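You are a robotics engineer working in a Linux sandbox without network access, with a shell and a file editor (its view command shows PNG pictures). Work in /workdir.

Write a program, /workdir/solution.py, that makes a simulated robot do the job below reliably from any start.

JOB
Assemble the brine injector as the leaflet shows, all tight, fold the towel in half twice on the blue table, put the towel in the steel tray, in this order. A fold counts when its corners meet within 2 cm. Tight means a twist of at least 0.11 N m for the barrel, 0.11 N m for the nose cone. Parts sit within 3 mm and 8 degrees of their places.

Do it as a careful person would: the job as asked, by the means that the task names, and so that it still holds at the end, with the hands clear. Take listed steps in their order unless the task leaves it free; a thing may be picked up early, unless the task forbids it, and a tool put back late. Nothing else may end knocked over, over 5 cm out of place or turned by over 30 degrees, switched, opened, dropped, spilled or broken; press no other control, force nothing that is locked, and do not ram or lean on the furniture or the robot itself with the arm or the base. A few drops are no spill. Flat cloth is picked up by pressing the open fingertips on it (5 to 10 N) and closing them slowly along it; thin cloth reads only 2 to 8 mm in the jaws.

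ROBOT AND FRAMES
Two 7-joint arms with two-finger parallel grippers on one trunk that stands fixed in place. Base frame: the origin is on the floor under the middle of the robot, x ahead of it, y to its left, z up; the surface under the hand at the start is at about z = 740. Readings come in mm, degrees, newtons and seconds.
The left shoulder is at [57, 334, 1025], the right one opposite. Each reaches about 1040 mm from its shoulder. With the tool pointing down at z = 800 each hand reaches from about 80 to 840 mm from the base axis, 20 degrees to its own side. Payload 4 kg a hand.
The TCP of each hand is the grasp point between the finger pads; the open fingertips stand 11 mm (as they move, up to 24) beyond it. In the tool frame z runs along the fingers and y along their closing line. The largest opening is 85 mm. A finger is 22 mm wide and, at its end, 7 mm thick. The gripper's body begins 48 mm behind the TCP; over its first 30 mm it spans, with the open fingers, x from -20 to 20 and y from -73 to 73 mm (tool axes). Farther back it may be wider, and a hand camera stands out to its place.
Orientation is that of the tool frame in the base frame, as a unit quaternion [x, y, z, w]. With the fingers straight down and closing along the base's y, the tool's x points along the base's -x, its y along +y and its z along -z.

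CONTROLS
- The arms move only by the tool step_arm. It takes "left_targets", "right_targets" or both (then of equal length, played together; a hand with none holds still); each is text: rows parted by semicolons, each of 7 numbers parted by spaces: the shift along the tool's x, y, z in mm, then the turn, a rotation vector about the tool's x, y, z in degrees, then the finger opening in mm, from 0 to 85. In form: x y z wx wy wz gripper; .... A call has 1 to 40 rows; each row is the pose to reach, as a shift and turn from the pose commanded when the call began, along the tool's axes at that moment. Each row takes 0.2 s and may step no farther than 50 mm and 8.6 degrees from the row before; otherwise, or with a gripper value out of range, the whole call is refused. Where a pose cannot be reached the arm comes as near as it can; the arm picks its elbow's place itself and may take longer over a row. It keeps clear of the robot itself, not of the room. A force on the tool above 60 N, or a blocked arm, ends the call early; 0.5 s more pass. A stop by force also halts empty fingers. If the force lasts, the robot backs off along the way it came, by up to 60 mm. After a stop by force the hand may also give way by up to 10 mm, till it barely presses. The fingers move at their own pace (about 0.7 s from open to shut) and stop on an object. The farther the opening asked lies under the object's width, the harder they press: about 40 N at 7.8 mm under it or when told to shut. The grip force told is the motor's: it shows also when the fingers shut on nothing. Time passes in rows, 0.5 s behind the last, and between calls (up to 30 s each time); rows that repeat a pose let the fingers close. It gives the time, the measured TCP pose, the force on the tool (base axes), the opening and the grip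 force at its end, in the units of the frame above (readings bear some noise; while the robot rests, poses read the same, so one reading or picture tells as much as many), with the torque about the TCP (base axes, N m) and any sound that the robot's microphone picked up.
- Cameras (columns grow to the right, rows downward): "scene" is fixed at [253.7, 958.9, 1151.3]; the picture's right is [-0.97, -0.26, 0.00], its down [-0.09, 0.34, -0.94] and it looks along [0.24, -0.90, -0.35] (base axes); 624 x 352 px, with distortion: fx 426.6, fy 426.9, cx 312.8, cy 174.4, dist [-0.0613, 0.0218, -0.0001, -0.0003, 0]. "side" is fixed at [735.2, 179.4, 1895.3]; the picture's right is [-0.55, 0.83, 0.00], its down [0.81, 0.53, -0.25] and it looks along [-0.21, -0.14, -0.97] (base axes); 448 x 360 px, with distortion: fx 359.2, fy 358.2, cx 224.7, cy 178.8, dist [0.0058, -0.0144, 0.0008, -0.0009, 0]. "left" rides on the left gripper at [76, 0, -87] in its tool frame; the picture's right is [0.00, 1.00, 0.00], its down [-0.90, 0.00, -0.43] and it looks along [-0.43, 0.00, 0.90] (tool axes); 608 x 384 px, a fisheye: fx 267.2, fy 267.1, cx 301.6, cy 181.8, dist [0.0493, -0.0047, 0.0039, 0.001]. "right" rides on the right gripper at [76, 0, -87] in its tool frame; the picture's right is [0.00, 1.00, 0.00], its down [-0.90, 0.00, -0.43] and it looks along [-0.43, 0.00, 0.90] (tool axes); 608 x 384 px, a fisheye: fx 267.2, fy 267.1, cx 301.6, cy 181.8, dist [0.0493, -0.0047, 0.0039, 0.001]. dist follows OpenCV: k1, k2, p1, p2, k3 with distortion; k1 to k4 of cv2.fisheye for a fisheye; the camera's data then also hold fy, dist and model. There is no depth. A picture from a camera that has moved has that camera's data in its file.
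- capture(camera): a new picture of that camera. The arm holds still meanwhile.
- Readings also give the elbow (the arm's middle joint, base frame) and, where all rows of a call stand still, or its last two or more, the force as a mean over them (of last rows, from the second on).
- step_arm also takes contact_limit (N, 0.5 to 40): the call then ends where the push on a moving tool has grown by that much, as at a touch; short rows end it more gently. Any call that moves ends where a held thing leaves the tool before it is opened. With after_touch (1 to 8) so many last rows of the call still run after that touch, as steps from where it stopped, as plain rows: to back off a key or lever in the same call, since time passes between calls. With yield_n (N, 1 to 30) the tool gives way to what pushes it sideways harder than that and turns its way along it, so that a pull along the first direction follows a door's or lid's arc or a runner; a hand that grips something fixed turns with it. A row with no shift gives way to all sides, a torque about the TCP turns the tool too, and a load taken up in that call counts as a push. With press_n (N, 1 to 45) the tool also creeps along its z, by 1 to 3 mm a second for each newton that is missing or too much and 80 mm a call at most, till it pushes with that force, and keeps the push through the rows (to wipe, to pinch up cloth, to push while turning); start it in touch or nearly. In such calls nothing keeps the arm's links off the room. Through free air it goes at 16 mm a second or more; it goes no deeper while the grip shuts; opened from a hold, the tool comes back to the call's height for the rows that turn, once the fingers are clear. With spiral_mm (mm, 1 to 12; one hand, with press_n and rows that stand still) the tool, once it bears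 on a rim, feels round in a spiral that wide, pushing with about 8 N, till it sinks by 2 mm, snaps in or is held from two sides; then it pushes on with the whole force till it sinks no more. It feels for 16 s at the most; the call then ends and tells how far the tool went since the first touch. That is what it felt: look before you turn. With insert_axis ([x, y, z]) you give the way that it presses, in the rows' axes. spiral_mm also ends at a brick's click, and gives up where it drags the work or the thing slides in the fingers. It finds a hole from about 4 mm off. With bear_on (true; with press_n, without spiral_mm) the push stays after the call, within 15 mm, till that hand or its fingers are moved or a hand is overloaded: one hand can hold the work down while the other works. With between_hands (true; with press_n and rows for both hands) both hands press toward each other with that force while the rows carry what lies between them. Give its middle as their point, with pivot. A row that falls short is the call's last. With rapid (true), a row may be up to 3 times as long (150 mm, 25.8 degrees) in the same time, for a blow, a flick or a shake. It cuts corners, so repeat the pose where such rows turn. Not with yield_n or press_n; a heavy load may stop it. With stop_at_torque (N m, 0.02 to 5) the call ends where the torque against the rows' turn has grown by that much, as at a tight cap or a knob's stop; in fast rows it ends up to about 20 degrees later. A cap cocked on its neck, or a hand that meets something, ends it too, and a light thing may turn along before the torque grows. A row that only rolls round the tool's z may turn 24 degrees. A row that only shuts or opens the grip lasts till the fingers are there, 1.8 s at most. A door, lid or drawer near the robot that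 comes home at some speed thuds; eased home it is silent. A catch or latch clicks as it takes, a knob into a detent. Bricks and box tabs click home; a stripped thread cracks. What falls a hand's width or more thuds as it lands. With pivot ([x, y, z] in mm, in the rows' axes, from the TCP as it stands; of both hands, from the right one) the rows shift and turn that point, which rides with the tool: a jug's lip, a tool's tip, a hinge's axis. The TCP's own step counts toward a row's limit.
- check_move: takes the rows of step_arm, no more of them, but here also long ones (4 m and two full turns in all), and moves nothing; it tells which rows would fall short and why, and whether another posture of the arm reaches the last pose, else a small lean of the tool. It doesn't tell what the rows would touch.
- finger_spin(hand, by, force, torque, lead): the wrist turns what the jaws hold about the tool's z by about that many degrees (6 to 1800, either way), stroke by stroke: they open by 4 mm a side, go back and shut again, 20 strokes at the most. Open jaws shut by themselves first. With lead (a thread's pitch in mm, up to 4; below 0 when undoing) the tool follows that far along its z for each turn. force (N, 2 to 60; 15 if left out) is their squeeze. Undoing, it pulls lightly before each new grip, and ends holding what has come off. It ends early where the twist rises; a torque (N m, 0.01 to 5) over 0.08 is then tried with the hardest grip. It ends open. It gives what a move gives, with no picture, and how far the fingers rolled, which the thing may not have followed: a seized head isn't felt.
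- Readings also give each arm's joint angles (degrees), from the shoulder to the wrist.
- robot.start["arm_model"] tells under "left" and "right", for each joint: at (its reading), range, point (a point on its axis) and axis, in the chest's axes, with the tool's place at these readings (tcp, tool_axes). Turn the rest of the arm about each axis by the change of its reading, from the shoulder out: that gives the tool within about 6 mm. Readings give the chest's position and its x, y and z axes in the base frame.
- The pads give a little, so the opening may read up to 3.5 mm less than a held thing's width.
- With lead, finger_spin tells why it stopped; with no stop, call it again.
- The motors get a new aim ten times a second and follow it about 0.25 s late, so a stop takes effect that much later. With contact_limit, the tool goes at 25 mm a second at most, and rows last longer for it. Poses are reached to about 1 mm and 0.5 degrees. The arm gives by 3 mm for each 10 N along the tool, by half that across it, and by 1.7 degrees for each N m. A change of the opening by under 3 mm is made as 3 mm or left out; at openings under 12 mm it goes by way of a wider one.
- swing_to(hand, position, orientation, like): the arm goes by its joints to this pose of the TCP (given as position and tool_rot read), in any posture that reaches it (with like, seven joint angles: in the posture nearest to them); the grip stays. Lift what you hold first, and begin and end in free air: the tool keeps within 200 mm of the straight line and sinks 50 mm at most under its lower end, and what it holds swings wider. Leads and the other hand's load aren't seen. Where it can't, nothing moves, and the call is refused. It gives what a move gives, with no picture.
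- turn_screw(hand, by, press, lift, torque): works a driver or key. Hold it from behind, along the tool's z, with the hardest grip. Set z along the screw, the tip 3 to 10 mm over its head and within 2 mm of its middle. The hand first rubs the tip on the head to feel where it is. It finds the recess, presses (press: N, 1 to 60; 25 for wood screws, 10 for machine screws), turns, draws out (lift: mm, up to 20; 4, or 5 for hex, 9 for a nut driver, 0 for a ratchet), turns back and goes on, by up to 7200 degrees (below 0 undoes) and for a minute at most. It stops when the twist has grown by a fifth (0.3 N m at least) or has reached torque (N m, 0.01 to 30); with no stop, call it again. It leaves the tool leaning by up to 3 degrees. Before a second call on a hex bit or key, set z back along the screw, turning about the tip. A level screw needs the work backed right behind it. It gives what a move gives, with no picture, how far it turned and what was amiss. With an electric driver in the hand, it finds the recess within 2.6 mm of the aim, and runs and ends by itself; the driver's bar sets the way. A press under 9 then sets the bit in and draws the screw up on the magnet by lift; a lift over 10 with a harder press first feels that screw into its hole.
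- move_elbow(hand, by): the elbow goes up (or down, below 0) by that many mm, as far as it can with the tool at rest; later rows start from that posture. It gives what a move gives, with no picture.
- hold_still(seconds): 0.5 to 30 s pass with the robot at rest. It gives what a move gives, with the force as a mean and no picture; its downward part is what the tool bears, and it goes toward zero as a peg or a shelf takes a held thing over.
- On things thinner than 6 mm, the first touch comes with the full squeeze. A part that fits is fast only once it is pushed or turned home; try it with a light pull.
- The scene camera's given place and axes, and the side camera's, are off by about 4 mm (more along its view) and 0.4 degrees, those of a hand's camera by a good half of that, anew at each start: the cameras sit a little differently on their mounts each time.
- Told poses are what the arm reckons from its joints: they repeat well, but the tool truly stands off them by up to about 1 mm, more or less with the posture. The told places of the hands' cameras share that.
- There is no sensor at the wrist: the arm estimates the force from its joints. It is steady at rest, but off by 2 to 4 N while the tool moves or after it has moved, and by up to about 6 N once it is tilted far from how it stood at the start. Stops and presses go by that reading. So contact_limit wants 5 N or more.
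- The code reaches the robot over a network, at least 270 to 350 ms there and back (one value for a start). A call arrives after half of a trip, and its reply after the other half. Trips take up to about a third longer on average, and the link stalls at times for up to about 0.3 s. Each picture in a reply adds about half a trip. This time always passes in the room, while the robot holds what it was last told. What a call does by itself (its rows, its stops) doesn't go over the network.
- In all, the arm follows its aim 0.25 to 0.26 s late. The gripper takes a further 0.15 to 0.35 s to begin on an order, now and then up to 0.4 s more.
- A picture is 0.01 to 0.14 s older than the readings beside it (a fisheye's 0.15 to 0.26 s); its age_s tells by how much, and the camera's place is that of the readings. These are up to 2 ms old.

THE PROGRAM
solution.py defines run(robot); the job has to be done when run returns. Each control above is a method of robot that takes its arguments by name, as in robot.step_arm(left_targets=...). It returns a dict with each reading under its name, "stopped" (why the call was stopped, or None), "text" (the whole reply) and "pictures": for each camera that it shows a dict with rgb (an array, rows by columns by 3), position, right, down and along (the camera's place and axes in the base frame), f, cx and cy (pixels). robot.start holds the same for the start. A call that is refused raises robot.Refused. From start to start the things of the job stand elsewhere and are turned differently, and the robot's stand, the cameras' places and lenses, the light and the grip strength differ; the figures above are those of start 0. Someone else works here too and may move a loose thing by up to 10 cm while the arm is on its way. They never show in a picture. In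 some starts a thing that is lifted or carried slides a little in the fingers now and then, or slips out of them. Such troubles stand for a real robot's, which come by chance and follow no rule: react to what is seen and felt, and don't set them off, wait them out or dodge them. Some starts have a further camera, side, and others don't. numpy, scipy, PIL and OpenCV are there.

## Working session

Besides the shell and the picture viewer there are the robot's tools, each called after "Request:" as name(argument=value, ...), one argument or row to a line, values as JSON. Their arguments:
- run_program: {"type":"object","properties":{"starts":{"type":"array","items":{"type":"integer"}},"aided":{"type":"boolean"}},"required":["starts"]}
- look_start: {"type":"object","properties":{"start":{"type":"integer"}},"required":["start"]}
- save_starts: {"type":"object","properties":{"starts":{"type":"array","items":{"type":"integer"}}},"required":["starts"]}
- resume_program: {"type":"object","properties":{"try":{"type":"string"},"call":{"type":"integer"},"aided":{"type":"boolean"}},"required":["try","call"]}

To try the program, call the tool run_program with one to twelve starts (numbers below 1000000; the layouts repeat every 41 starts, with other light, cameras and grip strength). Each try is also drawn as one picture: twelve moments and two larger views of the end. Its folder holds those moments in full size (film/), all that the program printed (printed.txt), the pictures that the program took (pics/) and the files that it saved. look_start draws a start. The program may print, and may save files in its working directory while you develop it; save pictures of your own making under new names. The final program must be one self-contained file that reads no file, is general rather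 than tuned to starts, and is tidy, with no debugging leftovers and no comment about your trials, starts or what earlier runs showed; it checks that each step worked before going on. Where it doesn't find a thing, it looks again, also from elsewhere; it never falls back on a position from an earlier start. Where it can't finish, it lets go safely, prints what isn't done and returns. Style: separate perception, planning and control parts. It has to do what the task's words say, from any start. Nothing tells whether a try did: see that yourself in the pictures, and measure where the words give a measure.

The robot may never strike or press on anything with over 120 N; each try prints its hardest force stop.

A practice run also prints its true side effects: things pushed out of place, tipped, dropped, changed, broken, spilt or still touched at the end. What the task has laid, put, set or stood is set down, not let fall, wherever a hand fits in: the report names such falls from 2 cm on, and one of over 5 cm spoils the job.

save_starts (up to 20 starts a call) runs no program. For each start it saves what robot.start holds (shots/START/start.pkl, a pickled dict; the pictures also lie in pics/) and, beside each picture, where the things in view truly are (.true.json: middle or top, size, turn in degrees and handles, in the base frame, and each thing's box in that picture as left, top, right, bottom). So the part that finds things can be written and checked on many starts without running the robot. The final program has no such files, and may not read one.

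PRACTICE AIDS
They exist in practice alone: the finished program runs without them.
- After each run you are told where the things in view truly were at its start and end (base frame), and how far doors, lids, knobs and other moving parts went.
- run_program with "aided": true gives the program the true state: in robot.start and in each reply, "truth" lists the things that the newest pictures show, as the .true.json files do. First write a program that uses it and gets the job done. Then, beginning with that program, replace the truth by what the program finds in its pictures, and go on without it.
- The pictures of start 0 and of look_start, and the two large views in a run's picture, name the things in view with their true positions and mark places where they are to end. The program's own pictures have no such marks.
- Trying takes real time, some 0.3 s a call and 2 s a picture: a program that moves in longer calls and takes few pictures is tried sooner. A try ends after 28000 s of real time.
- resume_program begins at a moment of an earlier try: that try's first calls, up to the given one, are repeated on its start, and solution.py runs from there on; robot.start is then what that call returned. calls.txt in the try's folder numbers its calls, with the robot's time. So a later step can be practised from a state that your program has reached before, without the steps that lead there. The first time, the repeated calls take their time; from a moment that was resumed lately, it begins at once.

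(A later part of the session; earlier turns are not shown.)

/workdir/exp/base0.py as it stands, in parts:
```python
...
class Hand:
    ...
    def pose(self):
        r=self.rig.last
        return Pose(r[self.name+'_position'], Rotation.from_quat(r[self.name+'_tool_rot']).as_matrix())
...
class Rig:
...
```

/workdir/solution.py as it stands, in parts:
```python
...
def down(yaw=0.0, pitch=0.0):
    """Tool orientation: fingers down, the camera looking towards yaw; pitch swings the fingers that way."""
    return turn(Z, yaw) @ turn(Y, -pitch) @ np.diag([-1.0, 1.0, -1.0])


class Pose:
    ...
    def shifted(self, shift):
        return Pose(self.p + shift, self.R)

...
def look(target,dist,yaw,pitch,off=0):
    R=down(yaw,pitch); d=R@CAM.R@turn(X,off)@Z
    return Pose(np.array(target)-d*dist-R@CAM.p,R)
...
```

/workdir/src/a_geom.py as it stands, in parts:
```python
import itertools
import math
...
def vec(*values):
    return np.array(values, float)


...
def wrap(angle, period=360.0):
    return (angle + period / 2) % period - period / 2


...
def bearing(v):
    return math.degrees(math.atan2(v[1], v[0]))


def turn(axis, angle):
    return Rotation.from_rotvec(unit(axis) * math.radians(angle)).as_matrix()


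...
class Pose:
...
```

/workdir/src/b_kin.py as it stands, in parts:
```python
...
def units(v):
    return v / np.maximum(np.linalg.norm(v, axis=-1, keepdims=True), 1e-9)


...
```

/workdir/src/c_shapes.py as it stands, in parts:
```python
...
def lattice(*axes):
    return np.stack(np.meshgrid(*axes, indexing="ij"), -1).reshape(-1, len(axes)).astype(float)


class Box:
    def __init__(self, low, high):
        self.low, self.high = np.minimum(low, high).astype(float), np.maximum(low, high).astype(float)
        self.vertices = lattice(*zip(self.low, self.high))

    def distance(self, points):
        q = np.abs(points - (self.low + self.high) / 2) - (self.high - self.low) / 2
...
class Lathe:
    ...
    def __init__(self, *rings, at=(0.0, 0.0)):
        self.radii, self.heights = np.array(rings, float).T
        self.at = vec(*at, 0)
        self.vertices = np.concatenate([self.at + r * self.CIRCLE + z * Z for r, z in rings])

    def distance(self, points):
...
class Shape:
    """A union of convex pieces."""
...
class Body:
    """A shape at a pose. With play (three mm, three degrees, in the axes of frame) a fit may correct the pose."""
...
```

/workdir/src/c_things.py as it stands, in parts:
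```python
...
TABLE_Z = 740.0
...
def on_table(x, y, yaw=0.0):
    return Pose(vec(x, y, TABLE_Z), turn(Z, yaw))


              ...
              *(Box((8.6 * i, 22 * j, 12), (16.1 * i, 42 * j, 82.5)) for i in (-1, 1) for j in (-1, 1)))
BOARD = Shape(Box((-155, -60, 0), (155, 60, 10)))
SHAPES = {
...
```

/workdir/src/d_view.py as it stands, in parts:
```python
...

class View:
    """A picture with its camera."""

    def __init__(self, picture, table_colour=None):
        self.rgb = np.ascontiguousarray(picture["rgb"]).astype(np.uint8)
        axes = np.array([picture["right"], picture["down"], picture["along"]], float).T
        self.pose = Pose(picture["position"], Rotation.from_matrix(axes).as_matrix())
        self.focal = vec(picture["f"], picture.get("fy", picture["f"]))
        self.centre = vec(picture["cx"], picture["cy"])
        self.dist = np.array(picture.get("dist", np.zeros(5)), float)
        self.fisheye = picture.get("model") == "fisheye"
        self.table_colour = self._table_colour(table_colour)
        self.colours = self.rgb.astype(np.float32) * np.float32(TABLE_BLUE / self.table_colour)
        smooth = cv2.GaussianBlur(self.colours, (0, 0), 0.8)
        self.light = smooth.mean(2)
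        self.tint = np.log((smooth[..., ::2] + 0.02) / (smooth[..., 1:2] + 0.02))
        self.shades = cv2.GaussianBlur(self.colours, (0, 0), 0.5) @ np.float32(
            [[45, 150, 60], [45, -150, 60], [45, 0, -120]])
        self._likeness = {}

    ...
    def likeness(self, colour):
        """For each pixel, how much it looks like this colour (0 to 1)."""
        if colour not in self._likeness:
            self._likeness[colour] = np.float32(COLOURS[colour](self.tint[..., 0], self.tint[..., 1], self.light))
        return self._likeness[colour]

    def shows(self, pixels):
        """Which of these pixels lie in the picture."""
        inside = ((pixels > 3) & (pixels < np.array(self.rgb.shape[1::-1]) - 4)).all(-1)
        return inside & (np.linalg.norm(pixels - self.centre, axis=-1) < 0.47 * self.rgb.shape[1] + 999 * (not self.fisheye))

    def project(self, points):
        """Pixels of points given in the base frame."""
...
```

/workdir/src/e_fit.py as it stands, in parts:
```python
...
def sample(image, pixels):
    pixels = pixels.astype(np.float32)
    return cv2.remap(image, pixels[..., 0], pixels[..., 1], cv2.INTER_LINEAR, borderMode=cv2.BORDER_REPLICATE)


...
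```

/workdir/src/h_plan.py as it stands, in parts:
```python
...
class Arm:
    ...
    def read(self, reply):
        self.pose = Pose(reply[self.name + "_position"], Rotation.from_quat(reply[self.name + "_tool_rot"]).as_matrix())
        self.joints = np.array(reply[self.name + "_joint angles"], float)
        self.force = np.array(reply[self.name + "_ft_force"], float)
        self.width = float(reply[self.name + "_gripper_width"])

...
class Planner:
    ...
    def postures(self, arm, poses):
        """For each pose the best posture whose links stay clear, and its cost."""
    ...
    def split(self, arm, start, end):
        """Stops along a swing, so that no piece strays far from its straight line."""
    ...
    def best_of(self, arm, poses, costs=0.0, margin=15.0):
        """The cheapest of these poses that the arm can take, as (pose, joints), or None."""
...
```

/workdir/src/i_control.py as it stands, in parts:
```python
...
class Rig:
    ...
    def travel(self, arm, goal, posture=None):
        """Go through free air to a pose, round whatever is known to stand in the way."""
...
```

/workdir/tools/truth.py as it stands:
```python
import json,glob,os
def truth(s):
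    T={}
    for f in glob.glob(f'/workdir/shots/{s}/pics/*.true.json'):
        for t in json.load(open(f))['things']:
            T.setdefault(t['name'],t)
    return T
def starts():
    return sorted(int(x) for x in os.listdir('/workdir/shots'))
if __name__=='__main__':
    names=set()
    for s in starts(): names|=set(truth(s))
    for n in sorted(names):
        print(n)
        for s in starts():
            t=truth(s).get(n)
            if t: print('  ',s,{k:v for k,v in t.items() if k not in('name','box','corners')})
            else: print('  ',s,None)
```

View /workdir/tmp/a.png

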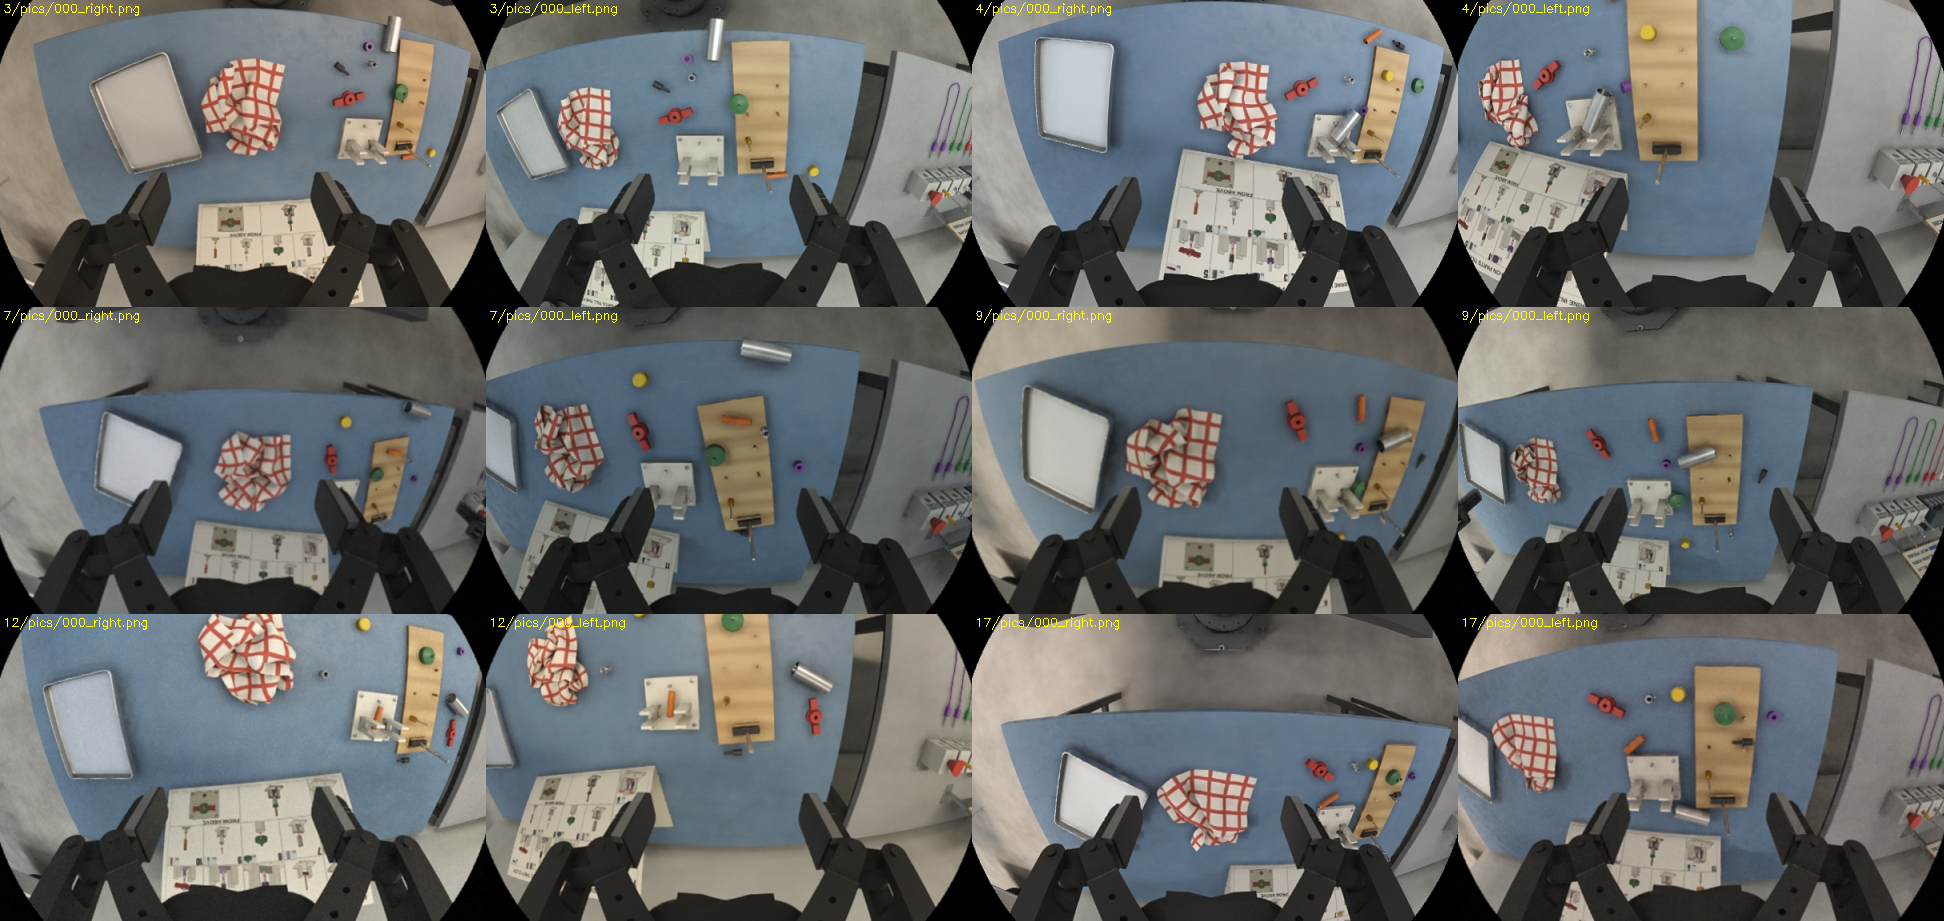

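```bash
cd /workdir && python - <<'E'
import re
s=open('src/d_view.py').read()
s=s.replace('''    def __init__(self, picture, table_colour=None):
''','''    def __init__(self, picture, table_colour=None):
        self.hiding = []
''')
s=s.replace('''    def shows(self, pixels):''','''    def silhouette(self, bodies, grow=0):
        """A mask of the pixels that these bodies cover."""
        mask = np.zeros(self.light.shape, np.uint8)
        for body in bodies:
            for piece in body.shape.pieces:
                points = body.pose @ (piece.vertices if body.shape.extent < 70 else piece.skin)
                points = points[units(points - self.pose.p) @ self.pose.R[:, 2] > 0.15]
                if len(points) > 2:
                    cv2.fillConvexPoly(mask, cv2.convexHull(np.int32(16 * self.project(points))), 1, shift=4)
        return (cv2.dilate(mask, disc(grow)) if grow else mask) > 0

    @functools.cached_property
    def open_to_view(self):
        """A mask of the pixels that show the room rather than a hand."""
        pixels = np.stack(np.meshgrid(*map(np.arange, self.light.shape[::-1])), -1)
        return self.shows(pixels) & ~self.silhouette(self.hiding, 4)

    def shows(self, pixels):''')
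s=s.replace('''class View:''','''def disc(radius):
    return cv2.getStructuringElement(cv2.MORPH_ELLIPSE, (2 * radius + 1,) * 2)


class View:''')
open('src/d_view.py','w').write(s)
s=open('src/c_shapes.py').read()
s=s.replace('''        self.vertices = lattice(*zip(self.low, self.high))
''','''        self.vertices = lattice(*zip(self.low, self.high))
        self.skin = lattice(*np.linspace(self.low, self.high, 5).T)
''')
s=s.replace('''        self.vertices = np.concatenate([self.at + r * self.CIRCLE + z * Z for r, z in rings])
''','''        self.vertices = self.skin = np.concatenate([self.at + r * self.CIRCLE + z * Z for r, z in rings])
''')
open('src/c_shapes.py','w').write(s)
s=open('src/c_things.py').read()
s=s.replace('''BOARD = Shape''','''BOARD = Shape''')
open('src/c_things.py','w').write(s)
E
sed -i 's/^import itertools$/import functools\nimport itertools/' src/a_geom.py
cat > src/f_furniture.py <<'E'


# ---------------------------------------------------------------------------
# Perception: the large things
# ---------------------------------------------------------------------------

class TopView:
    """The pictures' values laid out on a level grid over the work place; NaN where no picture shows it."""

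    LOW, HIGH = vec(0, -950), vec(1300, 950)

    def __init__(self, views, values, z=TABLE_Z, step=4.0):
        self.step = step
        self.points = np.stack(np.meshgrid(*(np.arange(a, b, step) for a, b in zip(self.LOW, self.HIGH)), [z],
                                           indexing="ij"), -1)[:, :, 0]
        total, weights = 0, 0
        for view in views:
            pixels = view.project(self.points)
            weight = (sample(np.float32(view.open_to_view), pixels) > 0.9) * view.shows(pixels) / (
                (self.points - view.pose.p) ** 2).sum(-1) ** 2
            total, weights = total + weight * sample(values(view), pixels), weights + weight
        self.values = np.where(weights > 0, total / np.maximum(weights, 1e-30), np.nan)

    def at(self, points):
        cells = np.clip(np.rint((points[..., :2] - self.LOW) / self.step), 0, np.array(self.values.shape) - 1).astype(int)
        return self.values[cells[..., 0], cells[..., 1]]


def frame_points(low, high, z, count=5):
    """Points along the sides of a level rectangle."""
    grid = lattice(*np.linspace(low, high, count).T, [z])
    return grid[(np.isclose(grid[:, :2], low) | np.isclose(grid[:, :2], high)).any(1)]


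def locate(views, marks, yaws):
    """The pose on the table at which each (colour, points, sign) of the marks best agrees with the pictures."""
    layers = [(TopView(views, lambda view: sign * (2 * view.likeness(colour) - 1), TABLE_Z + z), points[points[:, 2] == z],
               len(points)) for colour, points, sign in marks for z in np.unique(points[:, 2])]

    def best(spots, yaws):
        scores = np.array([sum(np.nansum(top.at(spots[:, None] + points @ turn(Z, yaw).T), 1) / count
                               for top, points, count in layers) for yaw in yaws]) / len(marks)
        i, j = np.unravel_index(scores.argmax(), scores.shape)
        return spots[j], yaws[i], scores[i, j]

    spot, yaw, _ = best(lattice(np.arange(250, 1050, 12), np.arange(-700, 700, 12), [0]), yaws)
    for reach in (24, 8):
        spot, yaw, score = best(spot + lattice(*[np.linspace(-reach, reach, 13)] * 2, [0]), yaw + np.linspace(-reach, reach, 9) / 4)
    return on_table(*spot[:2], yaw), score


def locate_slab(views, colour, low, high, z, yaws):
    """A rectangular thing that lies on the blue table."""
    low, high = vec(*low), vec(*high)
    inside = np.concatenate([frame_points(low + 7, high - 7, z, 7), frame_points(low + 25, high - 25, z, 4)])
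    return locate(views, [(colour, inside, 1), ("blue", inside, -1), (colour, frame_points(low - 9, high + 9, z, 7), -1),
                          ("blue", frame_points(low - 14, high + 14, z, 7), 1)], yaws)


def locate_table(views):
    half = vec(340, 615)
    return locate(views, [("blue", frame_points(8 - half, half - 8, 0, 15), 1),
                          ("blue", frame_points(-8 - half, half + 8, 0, 15), -1)], np.arange(-8, 9, 2))


def locate_leaflet(views):
    sheet = lattice([8, 30, 80, 140], np.linspace(-200, 200, 11), [0])
    beside = np.concatenate([lattice([-12], np.linspace(-200, 200, 11), [0]), lattice([10, 30, 50], (-222, 222), [0])])
    sheet, beside = (np.round(points @ LEAFLET_LEAN.T) for points in (sheet, beside))
    return locate(views, [("white", sheet, 1), ("blue", sheet, -1), ("blue", beside * [1, 1, 0] + np.maximum(beside, 0) * Z, 1)],
                  np.arange(-45, 46, 5))
E
cat >> src/c_things.py <<'E'
LEAFLET_LEAN = turn(Y, -63)
E
cat >> tools/common.py <<'E'
def start_views(s):
    st=pickle.load(open(f'/workdir/shots/{s}/start.pkl','rb'))
    class Rb: start=st
    rig=Rig(Rb)
    return rig,[rig.view(a,st['pictures'][a.name]) for a in rig.arms]
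E
cat > tmp/t1.py <<'E'
import sys,time; sys.path.insert(0,'tools')
from common import *
from truth import *
np.set_printoptions(precision=0,suppress=True,linewidth=170)
for s in starts():
    rig,V=start_views(s); T=truth(s); t=time.time(); out='%2d'%s
    def rep(n,r,tr,dy=90,per=180):
        P,sc=r; y=bearing(P.R[:,0])
        return ' | %s %.2f %s %.0f'%(n,sc,P.p[:2]-(np.array(tr.get('centre',tr.get('top'))[:2]) if tr else 0),wrap(y-(tr['yaw']+dy if tr else 0),per))
    out+=rep('tab',locate_table(V),T['blue table'])
    out+=rep('board',locate_slab(V,'wood',(-155,-60),(155,60),10,np.arange(-90,90,5)),T['drying board'])
    out+=rep('tray',locate_slab(V,'white',(-127,-107),(127,107),20,np.arange(-90,90,6)),T.get('tray'))
    out+=rep('stand',locate_slab(V,'white',(-55,-55),(55,55),12,np.arange(-45,45,9)),dict(top=np.array(T['blue table']['top'])+[-65,245,0],yaw=-90))
    r=locate_leaflet(V); out+=rep('leaf',(r[0]@Pose(vec(96,0,0)),r[1]),T.get('leaflet'))
    print(out,'%.1f'%(time.time()-t),T['blue table']['top'][2])
E
python tmp/t1.py
```

```text
 0 | tab 0.58 [-17.   0.] 0 | board 0.95 [-6. -7.] 0 | tray 0.81 [-2. -8.] -2 | stand 0.87 [-2. -7.] -5 | leaf 0.90 [802.  48.] 0 3.8 740.0
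 1 | tab 0.49 [-11.   6.] 0 | board 0.89 [-3. -3.] 0 | tray 0.73 [ 0. -9.] -0 | stand 0.85 [-2. -1.] -2 | leaf 0.77 [842. -39.] 6 3.6 740.0
 2 | tab 0.54 [-7.  6.] 0 | board 0.81 [-3. -5.] 2 | tray 0.96 [ 6. -6.] 0 | stand 0.76 [-1. -5.] -0 | leaf 0.88 [0. 2.] 0 3.5 740.0
 3 | tab 0.70 [-8. -4.] 0 | board 0.80 [ 2. -6.] -2 | tray 0.93 [ 2. -5.] 0 | stand 0.90 [-0. -7.] -1 | leaf 0.83 [843. -32.] 2 3.5 740.0
 4 | tab 0.44 [-12.   2.] 0 | board 0.88 [ 3. -3.] 0 | tray 0.94 [ 3. -8.] 0 | stand 0.80 [-2.  1.] 6 | leaf 0.84 [-0.  7.] -1 3.6 740.0
 5 | tab 0.33 [-5.  2.] 0 | board 0.79 [-2. -1.] 0 | tray 0.90 [  0. -10.] 0 | stand 0.89 [ 2. -7.] -1 | leaf 0.87 [-3. -5.] 2 3.5 740.0
 6 | tab 0.53 [-16.   2.] 0 | board 0.83 [-7. -1.] 1 | tray 0.86 [-0. -5.] -2 | stand 0.83 [-2. -5.] -3 | leaf 0.61 [ 601. -216.] 0 3.7 740.0
 7 | tab 0.46 [-16.   6.] 0 | board 0.91 [ 0. -5.] -1 | tray 0.92 [ 3. -1.] -1 | stand 0.73 [-7.  6.] 4 | leaf 0.66 [870.  55.] -10 3.7 740.0
 8 | tab 0.43 [-11.   8.] 0 | board 0.84 [-6. -2.] 2 | tray 0.89 [-1. -9.] -1 | stand 0.87 [-2. -3.] 2 | leaf 0.64 [871.  -3.] 6 3.9 740.0
 9 | tab 0.53 [-13.   6.] 0 | board 0.93 [ 5. -6.] -0 | tray 0.85 [ 2. -7.] -2 | stand 0.67 [-1.  1.] 4 | leaf 0.48 [ 652. -323.] -26 3.8 740.0
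10 | tab 0.48 [-15.   6.] 0 | board 0.85 [-3. -1.] -0 | tray 0.90 [2. 2.] 0 | stand 0.86 [-0. -1.] 2 | leaf 0.65 [843. -42.] -4 3.8 740.0
11 | tab 0.51 [-7.  6.] 0 | board 0.86 [-5. -3.] 1 | tray 0.95 [ 3. -3.] -2 | stand 0.81 [-4. -1.] -6 | leaf 0.59 [-3. 10.] -0 4.0 740.0
12 | tab 0.31 [ 7. 14.] 0 | board 0.82 [ 0. -2.] -0 | tray 0.60 [-4. -1.] 0 | stand 0.95 [-0. -1.] -1 | leaf 0.88 [-3.  7.] -0 3.7 740.0
13 | tab 0.30 [-5.  2.] 0 | board 0.90 [-2. -5.] 0 | tray 0.95 [-1. -9.] 0 | stand 0.86 [ 3. -1.] -3 | leaf 0.67 [ 796. -105.] -7 3.4 740.0
14 | tab 0.42 [-5.  0.] 0 | board 0.87 [ 3. -0.] 0 | tray 0.83 [-3. -9.] -0 | stand 0.72 [-0.  1.] -2 | leaf 0.77 [1. 5.] 0 3.5 740.0
15 | tab 0.44 [-11.   1.] 0 | board 0.92 [-3. -3.] 0 | tray 0.80 [  0. -14.] -1 | stand 0.83 [ 1. -8.] -4 | leaf 0.70 [ 841. -107.] 6 3.6 740.0
16 | tab 0.52 [-8.  0.] 0 | board 0.72 [ 4. -7.] 0 | tray 0.88 [-1. -1.] 2 | stand 0.85 [ 2. -3.] -2 | leaf 0.82 [-3.  5.] 0 3.7 740.0
17 | tab 0.50 [-9. -4.] 0 | board 0.92 [-3. -4.] 1 | tray 0.71 [ 6. -6.] 3 | stand 0.85 [ 1. -1.] 5 | leaf 0.43 [ 715. -613.] 52 3.5 740.0
18 | tab 0.48 [-17.  -8.] 0 | board 0.95 [-5.  2.] -1 | tray 0.94 [-2. -9.] -0 | stand 0.88 [-4. -3.] -2 | leaf 0.70 [806.  62.] -0 3.3 740.0
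19 | tab 0.56 [-9.  4.] -0 | board 0.90 [ 1. -2.] -1 | tray 0.86 [-1. -1.] 0 | stand 0.79 [ 4. -1.] 3 | leaf 0.64 [873. 149.] 3 3.4 740.0
```

```bash
cd /workdir && cat >> src/h_plan.py <<'E'


def viewpoint(target, distance, R, above=8.0):
    """The tool pose, turned as R, whose camera has the target so many degrees above the middle of its picture."""
    return Pose(target - distance * (R @ CAMERA.R @ turn(X, above) @ Z) - R @ CAMERA.p, R)
E
cat > exp/dbg.py <<'E'


# ---- practice only ----
import pickle, time, traceback
np.set_printoptions(precision=1, suppress=True, linewidth=170)
LOG = open('log.txt', 'w')
TRUTH = {}
COUNT = [0]
TAG = ['']
def log(*a): print(*a, file=LOG, flush=True)
def take_truth(r):
    for t in r.get('truth') or []:
        TRUTH[{'steel tray': 'tray'}.get(t['name'], t['name'])] = t
class Spy:
    def __init__(self, robot):
        self.robot, self.start, self.Refused = robot, robot.start, robot.Refused
        self.last = robot.start; self.n = 0; self.rig = None
        take_truth(robot.start)
        pickle.dump(robot.start, open('start.pkl', 'wb'))
    def __getattr__(self, name):
        def call(**kw):
            t0 = self.last.get('t', 0)
            try:
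                r = getattr(self.robot, name)(**kw)
            except self.robot.Refused as e:
                log('REFUSED', name, {k: v for k, v in kw.items() if 'targets' not in k}, e); raise
            self.n += 1
            take_truth(r)
            if name == 'capture':
                COUNT[0] += 1
                state = {k: v for k, v in self.last.items() if k not in ('pictures', 'text', 'truth', 'arm_model')}
                extra = {}
                if self.rig:
                    extra = dict(things={k: (b.pose.p, b.pose.R) for k, b in self.rig.things.items()},
                                 mounts={a.name: (a.mount.p, a.mount.R) for a in self.rig.arms},
                                 loads={a.name: a.load and (a.load.pose.p, a.load.pose.R) for a in self.rig.arms},
                                 table=dict(self.rig.table_colours))
                f = 'v%03d_%s_%s.pkl' % (COUNT[0], kw['camera'], TAG[0].replace(' ', '-'))
                pickle.dump({'pic': r['pictures'][kw['camera']], 'state': state, 'truth': r.get('truth'), **extra}, open(f, 'wb'))
                log('  #%d %s' % (self.n, f))
            elif 'left_position' in r:
                self.last = r
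                hands = [h for h in ('left', 'right') if kw.get('hand') == h or h + '_targets' in kw] or ['left']
                text = [l for l in r['text'].split('\n') if l and not l.startswith(('t:', 'left_', 'right_', 'chest', 'truth'))]
                opts = {k: v for k, v in kw.items() if 'targets' not in k and k not in ('hand', 'position', 'orientation', 'like')}
                log('  #%d %s t=%.1f' % (self.n, name, r['t']), *['%s %s F%s w%.1f' % (h[0], np.array(r[h + '_position']), np.array(r[h + '_ft_force']), r[h + '_gripper_width']) for h in hands],
                    opts or '', ' '.join(text)[:400], ('dq %.0f' % np.abs(np.array(r[kw['hand'] + '_joint angles']) - kw['like']).max()) if 'like' in kw else '')
            return r
        return call
def true_body(name):
    t = TRUTH[name]; shape = SHAPES[name]
    yaw = t['yaw'] + (90 if name in ('plunger', 'winged cap') else 0)
    R = turn(Z, yaw) @ turn(Y, t['tilt'])
    return Body(shape, Pose(np.array(t['centre']) - R @ shape.middle, R))
E
cat > exp/e4.py <<'E'
def run(robot):
    robot = Spy(robot); rig = robot.rig = Rig(robot); L, R = rig.arms
    V = [rig.view(a, robot.start['pictures'][a.name]) for a in rig.arms]
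    table, _ = locate_table(V)
    rig.things['lid'] = Body(Shape(Box((0, -600, 0), (340, 500, 265))), table)
    TAG[0] = 'over'
    for arm, y in ((L, 330), (R, -170)):
        poses = [Pose(vec(table.p[0] + dx, table.p[1] + y, 1065), down(yaw, pitch)) for dx in (-30, -80, -130, -200) for yaw in (160, 180, 200) for pitch in (-20, -30)]
        try:
            rig.travel(arm, *rig.planner.best_of(arm, poses, np.arange(len(poses)) / 12))
        except Exception as e: log('FAIL', repr(e))
        V.append(rig.look(arm))
    del rig.things['lid']
    tray, _ = locate_slab(V, 'white', (-127, -107), (127, 107), 20, np.arange(-90, 90, 6))
    for v in V: v.hiding.append(Body(Shape(Box((-120, -100, 0), (120, 100, 20))), tray)); del v.open_to_view
    leaf, sc = locate_leaflet(V); log('leaf', leaf.p, bearing(leaf.R[:, 0]), sc)
    rig.things['leaflet'] = Body(Shape(Box((0, -215, -15), (300, 215, 8))), leaf @ Pose(np.zeros(3), LEAFLET_LEAN))
    S = np.array(TRUTH['blue table']['top']) + [-50, 245, 0]
    rig.things['stand'] = Body(STAND, Pose(S))
    def go(arm, poses, costs=0.0):
        best = rig.planner.best_of(arm, poses, costs)
        if best is None: log('FAIL no pose', TAG[0]); return False
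        try: rig.travel(arm, *best); return True
        except Trouble as e: log('FAIL', TAG[0], e); return False
    rig.things['tall'] = Body(Shape(Box((-340, 50, 0), (200, 615, 135))), table)
    TAG[0] = 'park'; go(R, [Pose(vec(x, -400, 1000), down(yaw)) for x in (400, 500) for yaw in (150, 180, 210)])
    for x in (20, -130, -270):
        TAG[0] = 'survey'
        C = [(yaw, pitch, d) for yaw in (165, 180, 195) for pitch in (0, -10, -20, -30, -40) for d in (300, 340, 380)]
        if go(L, [viewpoint(table @ vec(x, 360, 0), d, down(yaw, pitch), 14) for yaw, pitch, d in C], np.array([abs(p + 10) / 20 + (d - 300) / 60 for _, p, d in C])): rig.look(L)
    del rig.things['tall']
    for n in SHAPES:
        if n in TRUTH: rig.things[n] = true_body(n)
    TAG[0] = 'stand'
    for yaw in (250, 160, 70):
        if go(L, [viewpoint(S + [-10, 0, 35], d, down(yaw + dy, pitch)) for d in (215, 240) for dy in (-15, 0, 15) for pitch in (0, -15, 15)]): rig.look(L)
    for n in SHAPES:
        if n not in rig.things: continue
        TAG[0] = n; b = rig.things[n]
        C = [(yaw, pitch, d) for yaw in range(0, 360, 20) for pitch in (0, -20, 20, -40, 40) for d in (165, 200)]
        if go(L, [viewpoint(b.middle, d, down(yaw, pitch), 2) for yaw, pitch, d in C], np.array([abs(p) / 25 + (d - 165) / 40 for _, p, d in C])):
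            rig.look(L)
            P = L.pose
            if go(L, [P.shifted(P.R @ vec(dx, dy, -dz)) for dy in (-75, 75) for dx, dz in ((-45, 0), (-45, 30), (-45, 60))]): rig.look(L)
    TAG[0] = 'helper'
    go(L, [Pose(vec(450, 500, 1000), down(yaw)) for yaw in range(0, 360, 30)])
    for yaw in (-90, -120):
        if go(R, [viewpoint(S + [0, 0, 110], d, down(yaw + dy, pitch), 18) for d in (210, 240) for dy in (-10, 0, 10) for pitch in (-55, -65, -75)]): rig.look(R)
    log('done')
E
cat > tools/build.sh <<'E'
#!/bin/sh
cd /workdir
if [ -n "$1" ]; then cat src/*.py exp/dbg.py "$@" > solution.py; else cat src/*.py > solution.py; fi
python -m py_compile solution.py && wc -l solution.py
E
chmod +x tools/build.sh; tools/build.sh exp/e4.py
cat > tools/fake.py <<'E'
"""Kinematic stand-in for the robot: catches coding errors before a real try."""
import sys,pickle,json,glob,os,copy,time
import numpy as np
from scipy.spatial.transform import Rotation
sys.path.insert(0,'/workdir/tools')
from truth import truth
class Refused(Exception): pass
class Fake:
    Refused=Refused
    def __init__(self,s,G):
        self.G=G; self.start=pickle.load(open(f'/workdir/shots/{s}/start.pkl','rb')); self.start['truth']=list(truth(s).values())
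        self.r={k:v for k,v in self.start.items() if k not in('pictures','truth')}; self.r['stopped']=None; self.r['text']=''
        self.K={n:G['Kinematics'](self.start,n) for n in('left','right')}
    def pose(self,n): return self.G['Pose'](self.r[n+'_position'],Rotation.from_quat(self.r[n+'_tool_rot']).as_matrix())
    def swing_to(self,hand,position,orientation,like):
        self.r=dict(self.r); self.r['t']+=1.3+np.abs(np.array(like)-self.r[hand+'_joint angles']).max()/20
        self.r[hand+'_position']=position; self.r[hand+'_tool_rot']=orientation; self.r[hand+'_joint angles']=like; return self.r
    def step_arm(self,**kw):
        self.r=dict(self.r)
        for n in('left','right'):
            if n+'_targets' in kw:
                rows=np.array([[float(x) for x in r.split()] for r in kw[n+'_targets'].split(';')]); assert len(rows)<=40
                P=self.pose(n)@self.G['Pose'](rows[-1,:3],self.G['from_rotvec'](rows[-1,3:6]))
                self.r[n+'_position']=P.p.tolist(); self.r[n+'_tool_rot']=Rotation.from_matrix(P.R).as_quat().tolist(); self.r[n+'_gripper_width']=rows[-1,6]
                q,c=self.K[n].postures([P]); c=c[0]+np.abs(q[0]-self.r[n+'_joint angles']).max(-1)/3
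                if np.isinf(c.min()): print('FAKE: out of reach',n,P.p)
                else: self.r[n+'_joint angles']=q[0,c.argmin()].tolist()
        self.r['t']+=0.8+0.2*len(rows); return self.r
    def capture(self,camera): return {'pictures':{camera:self.start['pictures'][camera]},'stopped':None,'text':''}
if __name__=='__main__':
    os.makedirs('/workdir/tmp/fake',exist_ok=True); os.chdir('/workdir/tmp/fake')
    for s in sys.argv[1:]:
        for f in glob.glob('*.pkl'): os.remove(f)
        G={}; exec(compile(open('/workdir/solution.py').read(),'solution.py','exec'),G); t=time.time()
        F=Fake(int(s),G); G['run'](F); print(s,'sim %.0f cpu %.1f'%(F.r['t'],time.time()-t),[l.strip() for l in open('log.txt') if 'FAIL' in l])
E
python tools/fake.py 0 2 3 4 5 7 9 10 12 16 17 19
```

```text
1059 solution.py
0 sim 117 cpu 3.8 []
2 sim 122 cpu 4.0 []
3 sim 126 cpu 4.0 []
4 sim 115 cpu 3.8 []
5 sim 118 cpu 3.7 []
7 sim 122 cpu 3.7 []
9 sim 130 cpu 3.8 []
10 sim 119 cpu 3.7 []
12 sim 145 cpu 4.1 []
16 sim 131 cpu 4.2 []
17 sim 120 cpu 3.9 ['FAIL no pose barrel']
19 sim 113 cpu 3.8 []
```

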